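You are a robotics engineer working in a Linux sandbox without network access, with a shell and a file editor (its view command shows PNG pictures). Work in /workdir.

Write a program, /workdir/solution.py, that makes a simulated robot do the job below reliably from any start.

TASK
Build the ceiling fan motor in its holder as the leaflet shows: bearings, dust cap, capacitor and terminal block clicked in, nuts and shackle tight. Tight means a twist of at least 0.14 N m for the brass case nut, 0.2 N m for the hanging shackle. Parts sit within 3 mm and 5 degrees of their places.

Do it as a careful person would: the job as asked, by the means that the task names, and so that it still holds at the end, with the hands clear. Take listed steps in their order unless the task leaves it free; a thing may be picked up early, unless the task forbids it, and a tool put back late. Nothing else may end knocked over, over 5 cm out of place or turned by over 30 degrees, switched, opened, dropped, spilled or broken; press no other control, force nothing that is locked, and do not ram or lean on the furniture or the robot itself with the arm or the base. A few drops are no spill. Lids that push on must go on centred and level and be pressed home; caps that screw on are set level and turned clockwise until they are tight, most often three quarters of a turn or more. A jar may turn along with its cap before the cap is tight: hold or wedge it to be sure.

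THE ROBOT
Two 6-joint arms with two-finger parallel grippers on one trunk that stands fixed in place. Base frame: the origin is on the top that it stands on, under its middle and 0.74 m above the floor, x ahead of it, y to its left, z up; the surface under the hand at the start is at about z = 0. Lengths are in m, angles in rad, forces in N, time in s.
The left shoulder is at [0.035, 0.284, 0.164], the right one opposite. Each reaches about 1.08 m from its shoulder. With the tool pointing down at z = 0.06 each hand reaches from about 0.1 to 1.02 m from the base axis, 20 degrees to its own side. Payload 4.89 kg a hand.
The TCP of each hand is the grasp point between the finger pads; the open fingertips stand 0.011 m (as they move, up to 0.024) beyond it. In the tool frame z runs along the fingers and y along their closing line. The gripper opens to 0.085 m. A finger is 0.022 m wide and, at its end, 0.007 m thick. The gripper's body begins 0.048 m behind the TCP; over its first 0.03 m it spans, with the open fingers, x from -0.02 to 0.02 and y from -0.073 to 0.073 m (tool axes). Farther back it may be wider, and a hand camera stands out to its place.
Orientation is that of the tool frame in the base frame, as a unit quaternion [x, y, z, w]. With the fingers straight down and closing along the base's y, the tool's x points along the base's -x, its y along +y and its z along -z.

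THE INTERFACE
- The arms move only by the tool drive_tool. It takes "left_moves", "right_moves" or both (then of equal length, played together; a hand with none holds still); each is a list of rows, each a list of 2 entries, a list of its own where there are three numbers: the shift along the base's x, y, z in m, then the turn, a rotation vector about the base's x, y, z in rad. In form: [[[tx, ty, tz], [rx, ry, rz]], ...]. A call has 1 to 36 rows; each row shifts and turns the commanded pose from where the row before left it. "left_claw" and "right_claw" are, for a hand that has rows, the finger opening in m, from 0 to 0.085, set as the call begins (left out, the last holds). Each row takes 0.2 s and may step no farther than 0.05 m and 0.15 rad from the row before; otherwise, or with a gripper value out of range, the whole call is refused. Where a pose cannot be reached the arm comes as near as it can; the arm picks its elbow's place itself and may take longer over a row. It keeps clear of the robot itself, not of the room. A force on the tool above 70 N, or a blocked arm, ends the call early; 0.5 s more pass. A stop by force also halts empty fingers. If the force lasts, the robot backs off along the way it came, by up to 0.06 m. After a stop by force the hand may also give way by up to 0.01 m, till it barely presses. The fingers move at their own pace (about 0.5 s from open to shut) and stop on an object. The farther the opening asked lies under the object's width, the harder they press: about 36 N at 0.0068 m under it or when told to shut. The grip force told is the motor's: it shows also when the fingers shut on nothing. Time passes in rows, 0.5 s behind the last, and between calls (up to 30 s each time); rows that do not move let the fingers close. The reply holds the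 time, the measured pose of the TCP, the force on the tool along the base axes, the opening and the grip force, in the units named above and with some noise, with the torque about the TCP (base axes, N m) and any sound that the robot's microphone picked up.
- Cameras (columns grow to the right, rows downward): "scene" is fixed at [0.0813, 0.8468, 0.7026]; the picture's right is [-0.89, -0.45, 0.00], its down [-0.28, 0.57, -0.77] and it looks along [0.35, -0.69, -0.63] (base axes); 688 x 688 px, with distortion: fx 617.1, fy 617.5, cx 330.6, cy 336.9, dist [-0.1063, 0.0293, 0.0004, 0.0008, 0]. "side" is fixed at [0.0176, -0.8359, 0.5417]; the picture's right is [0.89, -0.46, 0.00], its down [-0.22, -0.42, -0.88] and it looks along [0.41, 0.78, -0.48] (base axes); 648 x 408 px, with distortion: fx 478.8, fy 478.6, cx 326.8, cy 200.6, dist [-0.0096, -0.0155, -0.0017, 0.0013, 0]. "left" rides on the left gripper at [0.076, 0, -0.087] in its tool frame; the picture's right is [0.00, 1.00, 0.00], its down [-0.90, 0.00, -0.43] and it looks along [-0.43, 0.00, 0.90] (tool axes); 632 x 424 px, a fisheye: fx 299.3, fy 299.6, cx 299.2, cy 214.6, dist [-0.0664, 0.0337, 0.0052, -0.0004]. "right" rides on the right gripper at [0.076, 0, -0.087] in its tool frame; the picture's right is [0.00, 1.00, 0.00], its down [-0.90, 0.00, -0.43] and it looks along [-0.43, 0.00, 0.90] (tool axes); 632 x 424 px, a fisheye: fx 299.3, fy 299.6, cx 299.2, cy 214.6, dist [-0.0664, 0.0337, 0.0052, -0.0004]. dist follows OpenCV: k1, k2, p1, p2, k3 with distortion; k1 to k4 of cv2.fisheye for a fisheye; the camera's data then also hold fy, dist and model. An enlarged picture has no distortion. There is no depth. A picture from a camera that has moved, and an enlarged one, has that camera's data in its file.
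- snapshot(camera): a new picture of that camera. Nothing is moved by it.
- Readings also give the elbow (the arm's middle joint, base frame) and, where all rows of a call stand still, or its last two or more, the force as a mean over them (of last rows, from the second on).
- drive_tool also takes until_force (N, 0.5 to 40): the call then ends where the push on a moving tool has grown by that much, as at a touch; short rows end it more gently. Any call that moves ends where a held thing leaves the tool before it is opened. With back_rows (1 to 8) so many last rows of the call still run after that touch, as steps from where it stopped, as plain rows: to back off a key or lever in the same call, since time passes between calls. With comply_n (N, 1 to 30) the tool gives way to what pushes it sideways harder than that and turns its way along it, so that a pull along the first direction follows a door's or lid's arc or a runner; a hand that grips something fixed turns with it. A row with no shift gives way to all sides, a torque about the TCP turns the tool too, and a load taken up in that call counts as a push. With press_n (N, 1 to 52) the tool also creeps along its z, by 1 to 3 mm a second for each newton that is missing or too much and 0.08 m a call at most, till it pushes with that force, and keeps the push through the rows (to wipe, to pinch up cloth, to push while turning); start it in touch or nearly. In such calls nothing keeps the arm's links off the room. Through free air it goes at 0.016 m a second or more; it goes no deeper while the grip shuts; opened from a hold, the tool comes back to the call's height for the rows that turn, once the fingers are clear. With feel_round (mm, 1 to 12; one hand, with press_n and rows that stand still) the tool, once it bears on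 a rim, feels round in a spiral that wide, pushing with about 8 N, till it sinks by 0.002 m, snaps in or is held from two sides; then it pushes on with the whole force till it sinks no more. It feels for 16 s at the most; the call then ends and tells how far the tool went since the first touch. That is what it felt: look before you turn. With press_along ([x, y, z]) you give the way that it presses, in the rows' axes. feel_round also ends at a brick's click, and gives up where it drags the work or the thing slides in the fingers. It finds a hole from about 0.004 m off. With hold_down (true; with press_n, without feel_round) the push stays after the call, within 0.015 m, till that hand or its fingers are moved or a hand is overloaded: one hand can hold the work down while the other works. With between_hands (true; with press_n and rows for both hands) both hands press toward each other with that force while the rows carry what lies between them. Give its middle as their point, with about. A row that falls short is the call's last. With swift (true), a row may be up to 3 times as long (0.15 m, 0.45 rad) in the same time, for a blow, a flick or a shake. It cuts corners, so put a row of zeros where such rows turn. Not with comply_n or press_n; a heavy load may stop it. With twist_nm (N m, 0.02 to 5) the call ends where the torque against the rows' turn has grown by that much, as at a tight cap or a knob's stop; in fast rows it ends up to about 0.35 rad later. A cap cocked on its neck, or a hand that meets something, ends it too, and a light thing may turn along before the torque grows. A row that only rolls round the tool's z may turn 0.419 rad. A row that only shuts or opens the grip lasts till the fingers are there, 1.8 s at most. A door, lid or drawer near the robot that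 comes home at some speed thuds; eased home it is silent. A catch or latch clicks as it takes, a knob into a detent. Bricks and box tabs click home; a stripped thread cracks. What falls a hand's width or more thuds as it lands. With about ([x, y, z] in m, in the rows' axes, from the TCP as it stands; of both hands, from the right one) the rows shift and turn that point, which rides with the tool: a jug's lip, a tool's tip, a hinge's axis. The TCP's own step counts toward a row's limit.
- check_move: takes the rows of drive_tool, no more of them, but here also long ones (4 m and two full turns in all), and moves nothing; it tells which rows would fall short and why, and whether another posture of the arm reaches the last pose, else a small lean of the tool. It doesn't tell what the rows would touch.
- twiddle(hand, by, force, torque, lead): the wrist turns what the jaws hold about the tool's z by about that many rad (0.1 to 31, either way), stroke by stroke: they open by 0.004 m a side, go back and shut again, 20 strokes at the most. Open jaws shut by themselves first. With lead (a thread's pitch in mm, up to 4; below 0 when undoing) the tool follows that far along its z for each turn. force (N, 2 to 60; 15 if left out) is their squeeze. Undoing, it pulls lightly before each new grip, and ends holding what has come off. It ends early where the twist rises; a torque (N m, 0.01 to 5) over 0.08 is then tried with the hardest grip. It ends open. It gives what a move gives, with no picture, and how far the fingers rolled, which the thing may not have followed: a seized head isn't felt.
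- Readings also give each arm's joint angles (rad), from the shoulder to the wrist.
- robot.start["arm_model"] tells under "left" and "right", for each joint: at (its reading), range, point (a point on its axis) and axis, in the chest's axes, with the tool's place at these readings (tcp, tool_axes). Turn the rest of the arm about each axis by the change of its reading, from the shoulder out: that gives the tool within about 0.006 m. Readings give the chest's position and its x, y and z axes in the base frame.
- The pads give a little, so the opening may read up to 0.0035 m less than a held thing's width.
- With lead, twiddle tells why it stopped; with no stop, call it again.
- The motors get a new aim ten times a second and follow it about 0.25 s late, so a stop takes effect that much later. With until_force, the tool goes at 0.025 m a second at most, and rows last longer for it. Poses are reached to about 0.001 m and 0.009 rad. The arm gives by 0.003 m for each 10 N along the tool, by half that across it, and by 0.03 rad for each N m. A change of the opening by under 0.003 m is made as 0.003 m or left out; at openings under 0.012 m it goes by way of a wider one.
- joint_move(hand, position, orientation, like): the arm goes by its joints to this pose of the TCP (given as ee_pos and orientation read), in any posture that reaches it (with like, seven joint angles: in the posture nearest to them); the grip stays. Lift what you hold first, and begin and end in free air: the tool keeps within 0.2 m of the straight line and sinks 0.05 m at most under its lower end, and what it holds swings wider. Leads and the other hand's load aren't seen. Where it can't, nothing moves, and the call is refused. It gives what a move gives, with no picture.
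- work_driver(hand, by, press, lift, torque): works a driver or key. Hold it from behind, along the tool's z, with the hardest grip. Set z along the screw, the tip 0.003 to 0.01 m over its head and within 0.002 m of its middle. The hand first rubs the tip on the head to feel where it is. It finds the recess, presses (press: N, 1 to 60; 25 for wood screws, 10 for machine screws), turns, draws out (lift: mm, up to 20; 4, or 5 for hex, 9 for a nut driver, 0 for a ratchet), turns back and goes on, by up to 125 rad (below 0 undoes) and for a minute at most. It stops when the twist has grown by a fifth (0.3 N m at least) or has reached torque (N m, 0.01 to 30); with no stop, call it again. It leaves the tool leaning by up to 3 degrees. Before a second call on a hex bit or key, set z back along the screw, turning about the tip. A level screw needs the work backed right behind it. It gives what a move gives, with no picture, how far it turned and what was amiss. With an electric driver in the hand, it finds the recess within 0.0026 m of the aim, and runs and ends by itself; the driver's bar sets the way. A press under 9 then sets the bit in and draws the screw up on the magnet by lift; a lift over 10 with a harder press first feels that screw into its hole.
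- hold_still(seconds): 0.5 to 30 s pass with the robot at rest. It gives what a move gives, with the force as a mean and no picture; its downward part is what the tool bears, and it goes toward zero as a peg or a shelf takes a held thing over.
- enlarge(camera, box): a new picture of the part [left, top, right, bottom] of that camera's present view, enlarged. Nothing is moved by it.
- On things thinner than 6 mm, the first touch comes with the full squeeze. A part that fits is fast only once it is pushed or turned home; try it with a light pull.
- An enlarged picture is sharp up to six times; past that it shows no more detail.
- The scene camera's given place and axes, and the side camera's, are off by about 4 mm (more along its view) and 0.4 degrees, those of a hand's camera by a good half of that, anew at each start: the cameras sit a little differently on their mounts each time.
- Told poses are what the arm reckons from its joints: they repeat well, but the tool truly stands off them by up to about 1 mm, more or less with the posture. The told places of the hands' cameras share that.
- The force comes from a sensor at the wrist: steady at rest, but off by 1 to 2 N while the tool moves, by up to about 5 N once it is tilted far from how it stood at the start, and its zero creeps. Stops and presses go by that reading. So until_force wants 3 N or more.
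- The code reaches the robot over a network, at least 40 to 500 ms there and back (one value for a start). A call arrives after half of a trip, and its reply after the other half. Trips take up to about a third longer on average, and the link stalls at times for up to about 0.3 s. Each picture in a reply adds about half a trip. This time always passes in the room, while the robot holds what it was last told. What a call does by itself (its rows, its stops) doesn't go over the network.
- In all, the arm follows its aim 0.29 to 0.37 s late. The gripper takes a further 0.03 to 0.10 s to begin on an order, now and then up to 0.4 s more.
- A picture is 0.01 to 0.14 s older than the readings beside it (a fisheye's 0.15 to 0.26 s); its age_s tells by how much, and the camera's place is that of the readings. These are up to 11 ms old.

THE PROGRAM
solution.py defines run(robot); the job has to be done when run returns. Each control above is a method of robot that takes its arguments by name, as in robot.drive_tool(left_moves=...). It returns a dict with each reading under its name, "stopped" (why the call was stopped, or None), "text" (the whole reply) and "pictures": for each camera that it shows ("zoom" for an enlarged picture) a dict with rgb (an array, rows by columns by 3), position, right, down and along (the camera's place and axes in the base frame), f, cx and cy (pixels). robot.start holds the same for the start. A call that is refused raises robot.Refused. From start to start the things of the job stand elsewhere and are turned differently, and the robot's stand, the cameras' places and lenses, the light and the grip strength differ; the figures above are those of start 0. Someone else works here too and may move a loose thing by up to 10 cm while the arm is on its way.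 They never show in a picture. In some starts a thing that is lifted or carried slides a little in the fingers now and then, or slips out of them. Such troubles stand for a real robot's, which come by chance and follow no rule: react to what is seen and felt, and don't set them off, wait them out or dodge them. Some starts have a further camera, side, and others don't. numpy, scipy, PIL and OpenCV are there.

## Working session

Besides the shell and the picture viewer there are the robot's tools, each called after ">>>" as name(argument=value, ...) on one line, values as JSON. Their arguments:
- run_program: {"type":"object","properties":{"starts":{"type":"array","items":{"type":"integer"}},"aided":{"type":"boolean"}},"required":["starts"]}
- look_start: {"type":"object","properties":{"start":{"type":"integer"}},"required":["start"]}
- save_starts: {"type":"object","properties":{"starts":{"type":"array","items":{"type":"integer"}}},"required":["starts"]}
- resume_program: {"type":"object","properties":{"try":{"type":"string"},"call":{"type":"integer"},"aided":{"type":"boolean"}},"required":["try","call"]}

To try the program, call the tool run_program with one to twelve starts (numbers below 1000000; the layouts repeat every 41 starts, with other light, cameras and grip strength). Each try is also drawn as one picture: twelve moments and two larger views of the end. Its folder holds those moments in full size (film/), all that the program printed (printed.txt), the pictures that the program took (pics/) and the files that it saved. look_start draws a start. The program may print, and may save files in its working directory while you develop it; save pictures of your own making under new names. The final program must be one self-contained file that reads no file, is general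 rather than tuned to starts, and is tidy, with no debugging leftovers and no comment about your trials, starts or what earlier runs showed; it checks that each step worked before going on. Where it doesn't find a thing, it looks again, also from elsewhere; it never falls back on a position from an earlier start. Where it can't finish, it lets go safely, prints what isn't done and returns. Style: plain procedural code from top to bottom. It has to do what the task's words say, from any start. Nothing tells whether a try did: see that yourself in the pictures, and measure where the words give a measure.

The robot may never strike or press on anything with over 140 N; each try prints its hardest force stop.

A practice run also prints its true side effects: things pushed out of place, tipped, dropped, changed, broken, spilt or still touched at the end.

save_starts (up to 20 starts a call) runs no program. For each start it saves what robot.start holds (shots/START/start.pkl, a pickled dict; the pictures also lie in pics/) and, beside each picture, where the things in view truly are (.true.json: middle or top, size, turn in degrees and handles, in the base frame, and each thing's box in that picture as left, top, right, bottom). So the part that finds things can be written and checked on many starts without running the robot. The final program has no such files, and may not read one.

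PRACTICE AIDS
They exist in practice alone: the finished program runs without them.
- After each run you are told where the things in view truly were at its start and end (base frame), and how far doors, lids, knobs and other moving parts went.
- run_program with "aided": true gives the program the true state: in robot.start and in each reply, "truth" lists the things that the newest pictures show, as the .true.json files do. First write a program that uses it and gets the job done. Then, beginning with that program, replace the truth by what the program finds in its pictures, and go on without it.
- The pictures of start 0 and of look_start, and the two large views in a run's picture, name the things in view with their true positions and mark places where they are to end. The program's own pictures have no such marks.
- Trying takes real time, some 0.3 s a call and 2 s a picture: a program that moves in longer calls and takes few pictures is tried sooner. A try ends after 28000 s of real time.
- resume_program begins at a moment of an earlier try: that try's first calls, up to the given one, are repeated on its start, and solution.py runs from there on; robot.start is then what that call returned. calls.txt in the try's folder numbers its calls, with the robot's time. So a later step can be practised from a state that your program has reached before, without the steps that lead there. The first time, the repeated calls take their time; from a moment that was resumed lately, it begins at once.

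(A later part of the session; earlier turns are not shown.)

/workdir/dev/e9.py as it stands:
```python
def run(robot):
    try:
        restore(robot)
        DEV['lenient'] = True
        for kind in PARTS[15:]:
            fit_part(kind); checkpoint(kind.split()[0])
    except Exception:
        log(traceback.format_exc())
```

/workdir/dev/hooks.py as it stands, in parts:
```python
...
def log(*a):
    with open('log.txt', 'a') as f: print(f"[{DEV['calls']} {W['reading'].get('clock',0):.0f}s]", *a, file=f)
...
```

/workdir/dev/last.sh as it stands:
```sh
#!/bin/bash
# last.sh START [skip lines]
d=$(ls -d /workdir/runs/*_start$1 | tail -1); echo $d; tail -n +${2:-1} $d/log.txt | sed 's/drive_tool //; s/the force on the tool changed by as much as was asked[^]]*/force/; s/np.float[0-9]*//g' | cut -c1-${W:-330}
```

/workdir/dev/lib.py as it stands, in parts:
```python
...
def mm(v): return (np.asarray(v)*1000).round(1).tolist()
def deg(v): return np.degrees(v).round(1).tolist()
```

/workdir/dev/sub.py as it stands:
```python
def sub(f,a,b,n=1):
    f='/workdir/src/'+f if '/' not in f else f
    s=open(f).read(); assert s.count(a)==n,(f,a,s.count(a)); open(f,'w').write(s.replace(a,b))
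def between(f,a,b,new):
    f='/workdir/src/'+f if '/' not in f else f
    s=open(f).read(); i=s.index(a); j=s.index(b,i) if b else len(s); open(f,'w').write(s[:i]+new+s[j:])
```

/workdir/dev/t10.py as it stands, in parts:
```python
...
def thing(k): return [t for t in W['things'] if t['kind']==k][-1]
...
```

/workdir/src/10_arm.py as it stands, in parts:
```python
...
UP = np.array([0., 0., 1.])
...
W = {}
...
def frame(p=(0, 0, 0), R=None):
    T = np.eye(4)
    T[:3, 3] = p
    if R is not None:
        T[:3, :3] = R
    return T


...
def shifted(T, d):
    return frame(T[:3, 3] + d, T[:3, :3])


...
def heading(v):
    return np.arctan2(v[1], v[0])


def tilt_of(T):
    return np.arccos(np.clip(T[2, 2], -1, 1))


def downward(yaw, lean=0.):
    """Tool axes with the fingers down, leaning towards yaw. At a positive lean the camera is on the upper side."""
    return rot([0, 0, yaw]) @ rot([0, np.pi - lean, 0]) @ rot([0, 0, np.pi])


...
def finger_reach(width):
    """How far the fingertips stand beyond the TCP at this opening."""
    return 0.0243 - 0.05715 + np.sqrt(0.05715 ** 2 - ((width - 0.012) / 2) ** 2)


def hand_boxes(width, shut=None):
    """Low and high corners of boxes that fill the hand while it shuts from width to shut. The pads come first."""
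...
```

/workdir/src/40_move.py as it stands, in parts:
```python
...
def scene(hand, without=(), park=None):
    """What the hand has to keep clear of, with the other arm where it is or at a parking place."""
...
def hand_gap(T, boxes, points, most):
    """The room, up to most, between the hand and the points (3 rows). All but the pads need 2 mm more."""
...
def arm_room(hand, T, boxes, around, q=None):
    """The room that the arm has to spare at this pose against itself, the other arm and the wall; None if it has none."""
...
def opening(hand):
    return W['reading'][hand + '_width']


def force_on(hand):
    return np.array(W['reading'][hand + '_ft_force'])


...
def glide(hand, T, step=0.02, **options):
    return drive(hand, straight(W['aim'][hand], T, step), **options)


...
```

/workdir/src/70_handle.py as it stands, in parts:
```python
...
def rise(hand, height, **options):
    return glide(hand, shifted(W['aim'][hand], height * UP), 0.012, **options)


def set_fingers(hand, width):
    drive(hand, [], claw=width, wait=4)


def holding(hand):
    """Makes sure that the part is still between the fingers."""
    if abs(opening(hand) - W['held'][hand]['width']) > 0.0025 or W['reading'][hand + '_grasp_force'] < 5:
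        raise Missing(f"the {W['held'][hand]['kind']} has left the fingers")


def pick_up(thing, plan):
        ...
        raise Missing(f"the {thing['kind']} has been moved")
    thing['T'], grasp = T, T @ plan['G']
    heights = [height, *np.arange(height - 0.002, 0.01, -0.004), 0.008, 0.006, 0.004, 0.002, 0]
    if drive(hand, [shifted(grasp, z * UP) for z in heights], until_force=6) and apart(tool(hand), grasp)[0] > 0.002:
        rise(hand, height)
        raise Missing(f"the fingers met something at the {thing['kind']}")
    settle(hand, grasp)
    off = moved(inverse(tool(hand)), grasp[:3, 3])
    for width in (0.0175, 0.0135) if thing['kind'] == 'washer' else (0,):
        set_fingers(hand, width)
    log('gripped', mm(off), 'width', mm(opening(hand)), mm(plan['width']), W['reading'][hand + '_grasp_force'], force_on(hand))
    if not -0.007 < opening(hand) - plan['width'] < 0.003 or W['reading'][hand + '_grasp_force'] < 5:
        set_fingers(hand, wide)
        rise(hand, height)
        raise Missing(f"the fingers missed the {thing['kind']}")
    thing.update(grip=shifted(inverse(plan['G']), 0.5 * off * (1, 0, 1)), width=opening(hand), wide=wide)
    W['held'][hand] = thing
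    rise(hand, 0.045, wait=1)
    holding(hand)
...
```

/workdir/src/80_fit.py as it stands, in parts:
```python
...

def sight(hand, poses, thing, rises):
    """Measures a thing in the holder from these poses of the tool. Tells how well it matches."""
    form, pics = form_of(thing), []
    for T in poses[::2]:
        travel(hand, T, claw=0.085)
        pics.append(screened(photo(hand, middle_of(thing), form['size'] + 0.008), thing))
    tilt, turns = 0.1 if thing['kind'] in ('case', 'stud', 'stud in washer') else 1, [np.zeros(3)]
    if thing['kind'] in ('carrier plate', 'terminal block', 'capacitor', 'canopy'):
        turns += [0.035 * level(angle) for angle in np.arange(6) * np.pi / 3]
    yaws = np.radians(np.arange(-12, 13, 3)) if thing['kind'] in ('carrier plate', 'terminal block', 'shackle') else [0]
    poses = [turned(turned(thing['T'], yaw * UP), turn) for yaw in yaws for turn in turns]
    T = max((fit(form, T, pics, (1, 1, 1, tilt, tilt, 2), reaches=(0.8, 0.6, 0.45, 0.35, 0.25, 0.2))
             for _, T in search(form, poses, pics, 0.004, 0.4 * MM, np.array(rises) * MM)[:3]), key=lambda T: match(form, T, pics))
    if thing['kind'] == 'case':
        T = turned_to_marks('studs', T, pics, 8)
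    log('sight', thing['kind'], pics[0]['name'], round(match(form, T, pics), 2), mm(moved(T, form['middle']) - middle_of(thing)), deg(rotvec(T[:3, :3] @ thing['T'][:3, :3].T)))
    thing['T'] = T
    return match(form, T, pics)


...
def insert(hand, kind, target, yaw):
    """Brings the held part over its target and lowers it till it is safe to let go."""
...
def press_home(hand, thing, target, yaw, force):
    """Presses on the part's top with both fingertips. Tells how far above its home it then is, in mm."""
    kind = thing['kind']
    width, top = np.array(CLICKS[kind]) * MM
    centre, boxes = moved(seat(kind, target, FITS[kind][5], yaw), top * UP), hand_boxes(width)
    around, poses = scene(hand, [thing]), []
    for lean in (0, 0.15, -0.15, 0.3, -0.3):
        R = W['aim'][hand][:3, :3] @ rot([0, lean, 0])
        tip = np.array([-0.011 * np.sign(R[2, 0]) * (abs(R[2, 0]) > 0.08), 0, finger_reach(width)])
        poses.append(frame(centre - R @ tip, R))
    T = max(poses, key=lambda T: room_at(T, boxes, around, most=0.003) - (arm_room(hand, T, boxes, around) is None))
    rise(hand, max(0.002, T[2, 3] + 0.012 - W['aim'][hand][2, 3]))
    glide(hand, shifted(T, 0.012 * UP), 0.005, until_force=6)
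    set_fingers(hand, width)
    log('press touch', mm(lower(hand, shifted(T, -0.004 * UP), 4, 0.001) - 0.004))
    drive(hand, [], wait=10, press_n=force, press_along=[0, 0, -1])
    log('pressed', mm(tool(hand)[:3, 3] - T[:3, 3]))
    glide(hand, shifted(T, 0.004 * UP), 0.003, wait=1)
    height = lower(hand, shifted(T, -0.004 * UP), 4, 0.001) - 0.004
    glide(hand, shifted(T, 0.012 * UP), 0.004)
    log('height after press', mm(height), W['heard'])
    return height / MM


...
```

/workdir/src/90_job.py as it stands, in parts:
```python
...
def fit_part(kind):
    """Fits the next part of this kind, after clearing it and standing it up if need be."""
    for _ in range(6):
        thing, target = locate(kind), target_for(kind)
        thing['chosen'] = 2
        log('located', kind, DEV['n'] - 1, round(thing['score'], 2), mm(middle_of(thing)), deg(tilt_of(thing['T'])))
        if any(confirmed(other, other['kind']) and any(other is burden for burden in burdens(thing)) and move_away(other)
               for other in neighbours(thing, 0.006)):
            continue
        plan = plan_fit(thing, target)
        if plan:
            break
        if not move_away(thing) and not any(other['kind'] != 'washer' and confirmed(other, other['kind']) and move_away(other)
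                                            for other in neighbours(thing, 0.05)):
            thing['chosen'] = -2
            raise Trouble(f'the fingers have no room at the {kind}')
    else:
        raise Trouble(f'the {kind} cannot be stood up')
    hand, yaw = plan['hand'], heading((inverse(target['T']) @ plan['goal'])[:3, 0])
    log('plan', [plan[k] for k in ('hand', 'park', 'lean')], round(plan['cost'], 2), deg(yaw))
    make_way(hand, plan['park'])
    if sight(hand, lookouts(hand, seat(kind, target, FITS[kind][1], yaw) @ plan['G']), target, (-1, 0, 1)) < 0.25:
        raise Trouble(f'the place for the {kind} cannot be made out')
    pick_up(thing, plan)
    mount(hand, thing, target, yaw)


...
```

View /workdir/dev/m.png

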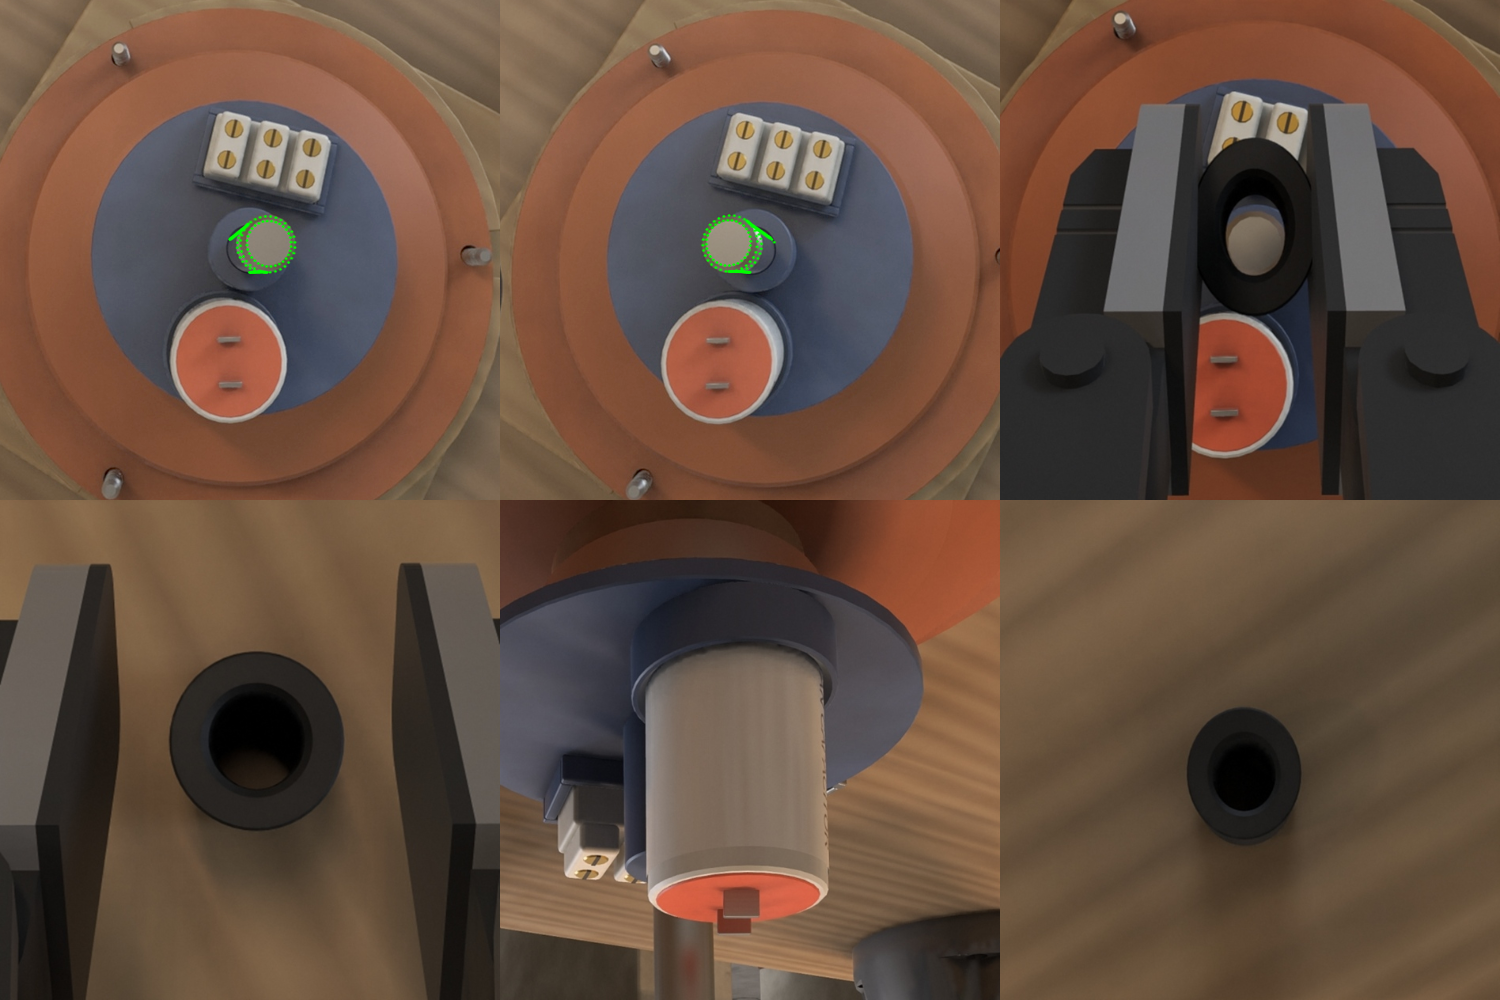

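```bash
cd /workdir
python3 - <<'EOF'
import sys; sys.path.insert(0,'/workdir/dev')
from sub import *
between('80_fit.py',"    around, poses = scene(hand, [thing]), []\n","    set_fingers(hand, width)\n","""    around, poses, R = scene(hand, [thing]), [], W['aim'][hand][:3, :3]
    for lean in sorted(np.arange(-1, 1.01, 0.1), key=abs):
        axes = downward(heading(R[:, 1]) + np.pi / 2, lean)
        T = frame(centre - axes @ (-0.011 * np.sign(lean) * (abs(lean) > 0.05), 0, finger_reach(width)), axes)
        if arm_room(hand, T, boxes, around) is not None:
            poses.append((min(0.002, hand_gap(T, hand_boxes(opening(hand), width)[4:], around['points'], 0.003)), T))
    T = max(poses, key=lambda item: item[0])[1]
    log('press lean', deg(np.pi - tilt_of(T)), mm(max(p[0] for p in poses)))
    rise(hand, max(0.002, T[2, 3] + 0.014 - W['aim'][hand][2, 3]))
    glide(hand, shifted(T, 0.014 * UP), 0.008, until_force=6)
""")
sub('80_fit.py',"def sight(hand, poses, thing, rises):","def sight(hand, poses, thing, rises=(0,)):")
sub('80_fit.py',"(1, 1, 1, tilt, tilt, 2)","(1, 1, 0.2 if len(rises) == 1 else 1, tilt, tilt, 2)")
sub('90_job.py',"target, (-1, 0, 1)) < 0.25","target) < 0.25")
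sub('70_handle.py',"""    for width in (0.0175, 0.0135) if thing['kind'] == 'washer' else (0,):
        set_fingers(hand, width)
""","""    shut_on(hand, thing['kind'])
""")
sub('70_handle.py','''def holding(hand):''','''def shut_on(hand, kind):
    """Grips a part: a washer gently, lest it flips, and the rubber sleeve so lightly that it stays round."""
    if kind == 'sleeve':
        for width in (0.0184, 0.018, 0.0176, 0.0172):
            set_fingers(hand, width)
            log('sleeve', mm(width), mm(opening(hand)), grip_force(hand))
            if grip_force(hand) > 1.5:
                break
            set_fingers(hand, 0.023)
    else:
        for width in (0.0175, 0.0135) if kind == 'washer' else (0,):
            set_fingers(hand, width)


def holding(hand):''')
sub('70_handle.py',"W['reading'][hand + '_grasp_force'] < 5","grip_force(hand) < 1",2)
sub('40_move.py','''def force_on(hand):''','''def grip_force(hand):
    return W['reading'][hand + '_grasp_force']


def force_on(hand):''')
EOF
python3 -c "
exec(open('/workdir/dev/lib.py').read())
R=downward(0.7,0.4); print(heading(R[:,1])+np.pi/2, R[2,0], R[:,2])"
./build.sh dev/e9.py
```

```text
0.7000000000000001 0.3894183423086505 [ 0.29784358  0.25087018 -0.92106099]
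2060 solution.py
```

>>> resume_program(try="031_start0", call=338)

```text
start 0: the program ran to its end; ended at 1368 s after 195 calls; force stops 0; side effects: none; picture: runs/034_start0/film.png
truly, at the start (base frame, m): bright rotor ring middle [0.621, 0.421, 0.01], turned 5.0 degrees; rewound stator middle [0.441, -0.148, 0.082], turned -69.0 degrees; brass spacer middle [0.227, -0.244, 0.007], turned -83.0 degrees; small copper-brown cover middle [0.44, 0.23, 0.019], turned -90.0 degrees; case washer middle [0.438, -0.259, 0.021], turned -90.0 degrees; case washer middle [0.438, -0.305, 0.021], turned -90.0 degrees; case washer middle [0.438, -0.351, 0.021], turned -90.0 degrees; blue carrier plate middle [0.204, 0.397, 0.014], turned -13.0 degrees; black rubber sleeve middle [0.301, -0.342, 0.014], turned -51.0 degrees; copper-brown canopy middle [0.176, 0.147, 0.034], turned 104.0 degrees; red-sealed bearing middle [0.184, -0.294, 0.005], turned 33.0 degrees; brass case nut middle [0.214, 0.016, 0.01], turned 49.0 degrees; brass case nut middle [0.238, -0.057, 0.01], turned 30.0 degrees; brass case nut middle [0.23, -0.382, 0.01], turned 114.0 degrees; blue-sealed bearing middle [0.261, -0.148, 0.006], turned -2.0 degrees; steel dust cap middle [0.548, -0.386, 0.006], turned 168.0 degrees
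truly, at the end (base frame, m): rewound stator middle [0.366, 0.029, 0.099], turned -126.0 degrees; small copper-brown cover middle [0.367, 0.029, 0.063], turned -90.0 degrees; case washer middle [0.438, -0.259, 0.021], turned -90.0 degrees; case washer middle [0.438, -0.305, 0.021], turned -90.0 degrees; case washer middle [0.438, -0.351, 0.021], turned -90.0 degrees; blue carrier plate middle [0.367, 0.03, 0.108], turned -130.0 degrees; black rubber sleeve middle [0.366, 0.029, 0.135], turned 153.0 degrees; copper-brown canopy middle [0.366, 0.029, 0.128], turned 104.0 degrees; brass case nut middle [0.214, 0.016, 0.01], turned 49.0 degrees; brass case nut middle [0.238, -0.057, 0.01], turned 30.0 degrees; brass case nut middle [0.23, -0.382, 0.01], turned 114.0 degrees; steel dust cap middle [0.367, 0.029, 0.083], turned 138.0 degrees; white can capacitor middle [0.351, 0.011, 0.118], turned -113.0 degrees; terminal block middle [0.382, 0.048, 0.105], turned -130.0 degrees; hanging shackle middle [0.366, 0.029, 0.189], turned -35.0 degrees; small motor housing middle [0.367, 0.03, 0.038], turned -90.0 degrees
The shackle took a twist of only 0.04 N m.
```

```bash
cd /workdir && W=280 dev/last.sh 0
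```

```text
/workdir/runs/034_start0
[343 856s] located capacitor 87 0.77 [239.4, 270.8, 12.6] 90.0
[343 856s] plan ['left', 0, -40] 1.55 -165.0
[347 865s] sight carrier plate p089 0.72 [-1.1, -0.7, -0.0] [1.1, -2.1, 0.8]
[349 874s] hover capacitor p091 0.72 0.72 search [-1.0, 0.5, 0.0] fit [-0.9, 0.4, -0.0] [-0.1, -0.2, -0.0]
[351 880s] gripped [0.2, -0.1, -0.3] width 25.0 25.2 35.9 [0.4 0.6 1.4]
[355 892s] in hand p092 0.56 0.57 1 [-0.1, -0.1, -0.1] [0.1, 0.0, -0.1]
[355 892s]   slid p092 0.56 0.58 1 [-0.1, -0.1, -0.0] [0.2, 0.4, -0.1]
[358 900s] slid to 8.8 [0.8 2.1 1.7]
[359 902s] slid to 8.1 [0.1 0.6 2.7]
[359 902s] == checkpoint capacitor_in real 74s cpu 2s
[360 904s] press lean 0.0 2.0
[364 913s] press touch 6.7
[365 916s]    {'press_n': 32, 'press_along': [0, 0, -1]} -> ['heard: snap'] [390.3, 35.8, 158.5] F [4.5, 3.0, 30.5] M [0.2, -0.06, -0.01] w 0.0148
[365 916s] pressed [1.8, 0.5, -0.3]
[368 920s] height after press 0.7 True
[373 926s] sight capacitor p093 0.75 [0.9, 0.4, -0.5] [0.3, 0.3, -0.1]
[373 926s] == checkpoint capacitor real 116s cpu 3s
[378 940s] located sleeve 95 0.74 [301.1, -341.1, 13.5] 0.0
[378 940s] plan ['right', 0, 40] 1.05 -15.0
[382 947s] sight shaft p097 0.36 [1.3, 0.9, -0.0] [0.4, 0.0, 0.0]
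[384 953s] hover sleeve p099 0.86 0.65 search [0.5, 0.5, 0.0] fit [0.6, 0.5, 0.1] [0.1, -0.1, 0.0]
[386 959s] sleeve 18.4 18.7 0.4
[388 963s] sleeve 18.0 18.3 1.9
[388 963s] gripped [0.0, -0.0, 0.2] width 18.3 18.8 1.9 [-1.4 -0.4  1.7]
[391 969s] in hand p100 0.75 0.75 1 [-0.1, 0.1, -0.1] [0.1, 0.0, 0.1]
[391 969s]   slid p100 0.75 0.76 1 [1.7, 0.0, -2.4] [0.1, 0.5, 0.1]
[393 979s] slid to 120.9 [-1.9 -0.6  5. ]
[393 979s] == checkpoint sleeve_in real 172s cpu 4s
[399 986s] sight sleeve p101 0.53 [-0.2, -0.4, 1.1] [0.3, -0.0, -0.0]
[399 986s] == checkpoint sleeve real 181s cpu 4s
[404 999s] located canopy 103 0.57 [176.8, 147.0, 34.0] 0.0
[404 999s] plan ['left', 0, 30] 0.95 150.0
[408 1006s] sight shaft p105 0.42 [-0.1, 0.8, 0.0] [0.3, 0.4, -0.0]
[410 1014s] hover canopy p107 0.76 0.75 search [0.5, 0.0, 0.0] fit [0.8, 0.0, 0.3] [-0.1, -0.2, -0.1]
[412 1020s] gripped [0.4, 0.1, 0.2] width 28.9 29.6 36.3 [-0.8 -0.4  0.2]
[415 1030s] in hand p108 0.57 0.67 1 [0.6, -0.2, -0.2] [-0.0, 0.2, -0.0]
[415 1030s]   slid p108 0.57 0.68 1 [0.9, -0.3, -0.8] [-0.0, 0.1, -0.0]
[417 1042s] slid to 95.2 [-0.1  0.   1.2]
[417 1042s] == checkpoint canopy_in real 247s cpu 6s
[423 1049s] sight canopy p109 0.41 [0.6, -0.5, 1.0] [-0.2, -0.6, 0.0]
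[423 1049s] == checkpoint canopy real 259s cpu 6s
[427 1057s] located shackle 111 0.6 [237.6, -115.0, 13.3] 90.0
[427 1057s] move shackle ['right', 0, 60] 1.33 [305.0, -155.0, 0.0]
[430 1072s] hover shackle p113 0.49 0.5 search [-2.0, -0.5, 0.0] fit [-1.5, -0.2, -0.2] [-0.1, 0.0, 0.3]
[432 1078s] gripped [0.1, -0.7, -0.2] width 32.8 32.4 35.9 [0.2 0.9 1.3]
[435 1086s] in hand p114 0.47 0.58 1 [0.2, 0.4, 0.2] [-0.0, -0.0, 0.0]
[435 1086s]   slid p114 0.47 0.59 1 [0.3, 0.3, 0.5] [0.0, -1.3, 0.2]
[437 1092s] set down 1.0
[443 1102s] located shackle 115 0.56 [304.6, -155.7, 27.4] 0.0
[443 1102s] plan ['right', 0, 0] 1.0 -60.0
[447 1114s] sight shaft p117 0.78 [0.6, -0.0, -0.0] [-0.0, -0.2, -0.0]
[449 1120s] hover shackle p119 0.67 0.67 search [0.0, -0.5, 0.0] fit [0.2, -0.4, 0.0] [0.0, 0.0, 0.3]
[451 1126s] gripped [-0.1, -0.3, -0.1] width 24.2 26.6 36.0 [0.1 0.2 0.6]
[454 1133s] in hand p120 0.43 0.45 1 [-0.2, 0.1, -0.1] [0.2, -0.1, -0.0]
[454 1133s]   slid p120 0.43 0.48 1 [-0.4, 0.1, 0.3] [0.4, -0.4, -0.2]
[456 1140s] slid to 168.3 [-0.5  0.2  0.7]
[456 1140s] == checkpoint shackle_in real 353s cpu 17s
[456 1140s] window 3.1000000000000014 2.700000000000001
[457 1144s] rolled 2.7 twist 0.0 23.8 [-0.3 -0.1 -2.7]
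[462 1157s] rolled 5.85 twist -0.005 24.2 [-0.6 -0.2  0.3]
[465 1166s] rolled 8.99 twist -0.02 23.8 [-0.4  0.2  0.5]
[468 1176s] rolled 12.13 twist 0.01 23.8 [-0.7  0.1  0.6]
[471 1186s] rolled 15.26 twist 0.0 24.2 [-0.8 -0.2  0.4]
[474 1196s] rolled 18.41 twist 0.012 23.8 [-0.7 -0.1  0.4]
[477 1207s] rolled 21.56 twist 0.004 23.8 [-0.7 -0.6  0.9]
[480 1216s] rolled 24.69 twist -0.024 23.8 [-0.8  0.   0.4]
[483 1226s] rolled 27.84 twist -0.004 23.8 [0.1 0.2 0.6]
[486 1235s] rolled 30.98 twist 0.006 23.8 [-0.3  0.1  0.3]
[489 1244s] rolled 34.12 twist 0.026 23.8 [-0.8  0.1  0.4]
[492 1253s] rolled 37.26 twist 0.015 24.2 [ 0.2 -0.3  0.8]
[495 1263s] rolled 40.4 twist -0.014 23.8 [0.3 0.  0.8]
[498 1272s] rolled 43.54 twist 0.016 23.8 [-0.1 -0.1  0.2]
[501 1281s] rolled 46.68 twist 0.007 23.8 [ 0.1 -0.1  0.4]
[504 1290s] rolled 49.83 twist 0.036 23.8 [-0.6 -0.1  0.7]
[507 1300s] rolled 52.98 twist 0.006 23.8 [-0.7  0.   0.6]
[510 1309s] rolled 56.11 twist 0.038 23.8 [-0.2  0.1  0.7]
[513 1318s] rolled 59.26 twist 0.008 24.2 [-0.5  0.2  0.5]
[516 1327s] rolled 62.39 twist 0.017 23.8 [-0.5  0.4  0.6]
[519 1337s] rolled 65.54 twist 0.028 23.8 [-0.5 -0.4  4. ]
[522 1346s] rolled 68.67 twist 0.008 23.8 [-0.5  0.   0.7]
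[525 1355s] rolled 71.82 twist -0.003 23.8 [-0.7 -0.1  0.7]
[533 1368s] sight shackle p121 0.59 [0.2, -0.1, -0.2] [-0.1, 0.2, 0.8]
[533 1368s] == checkpoint shackle real 825s cpu 18s
```

```bash
cd /workdir; wc -l src/*.py; ls dev; ls runs | tail
```

```text
  188 src/10_arm.py
  152 src/20_shapes.py
  218 src/30_sight.py
  202 src/35_find.py
  291 src/40_move.py
  283 src/50_look.py
  188 src/60_grip.py
  115 src/70_handle.py
  251 src/80_fit.py
  126 src/90_job.py
 2014 total
base0.py
chk.pkl
common.py
e1.py
e10.py
e11.py
e2.py
e3.py
e4.py
e5.py
e6.py
e7.py
e8.py
e9.py
f13.py
found0.pkl
found1.pkl
found10.pkl
found11.pkl
found12.pkl
found2.pkl
found3.pkl
found4.pkl
found5.pkl
found6.pkl
found7.pkl
found8.pkl
found9.pkl
hooks.py
hough.py
kin.py
last.sh
leaflet.png
lib.py
m.png
m1.py
m2.png
m2.py
m3.py
m4.py
m5.py
meas.py
mont.py
ortho.py
plot.py
q.py
sub.py
t1.py
t10.py
t11.py
t12.py
t13.py
t14.py
t15.py
t16.py
t17.py
t2.py
t3.py
t4.py
t5.py
t6.py
t7.py
t8.py
t9.py
truth.py
025_start0
026_start0
027_start0
028_start0
029_start0
030_start0
031_start0
032_start0
033_start0
034_start0
```

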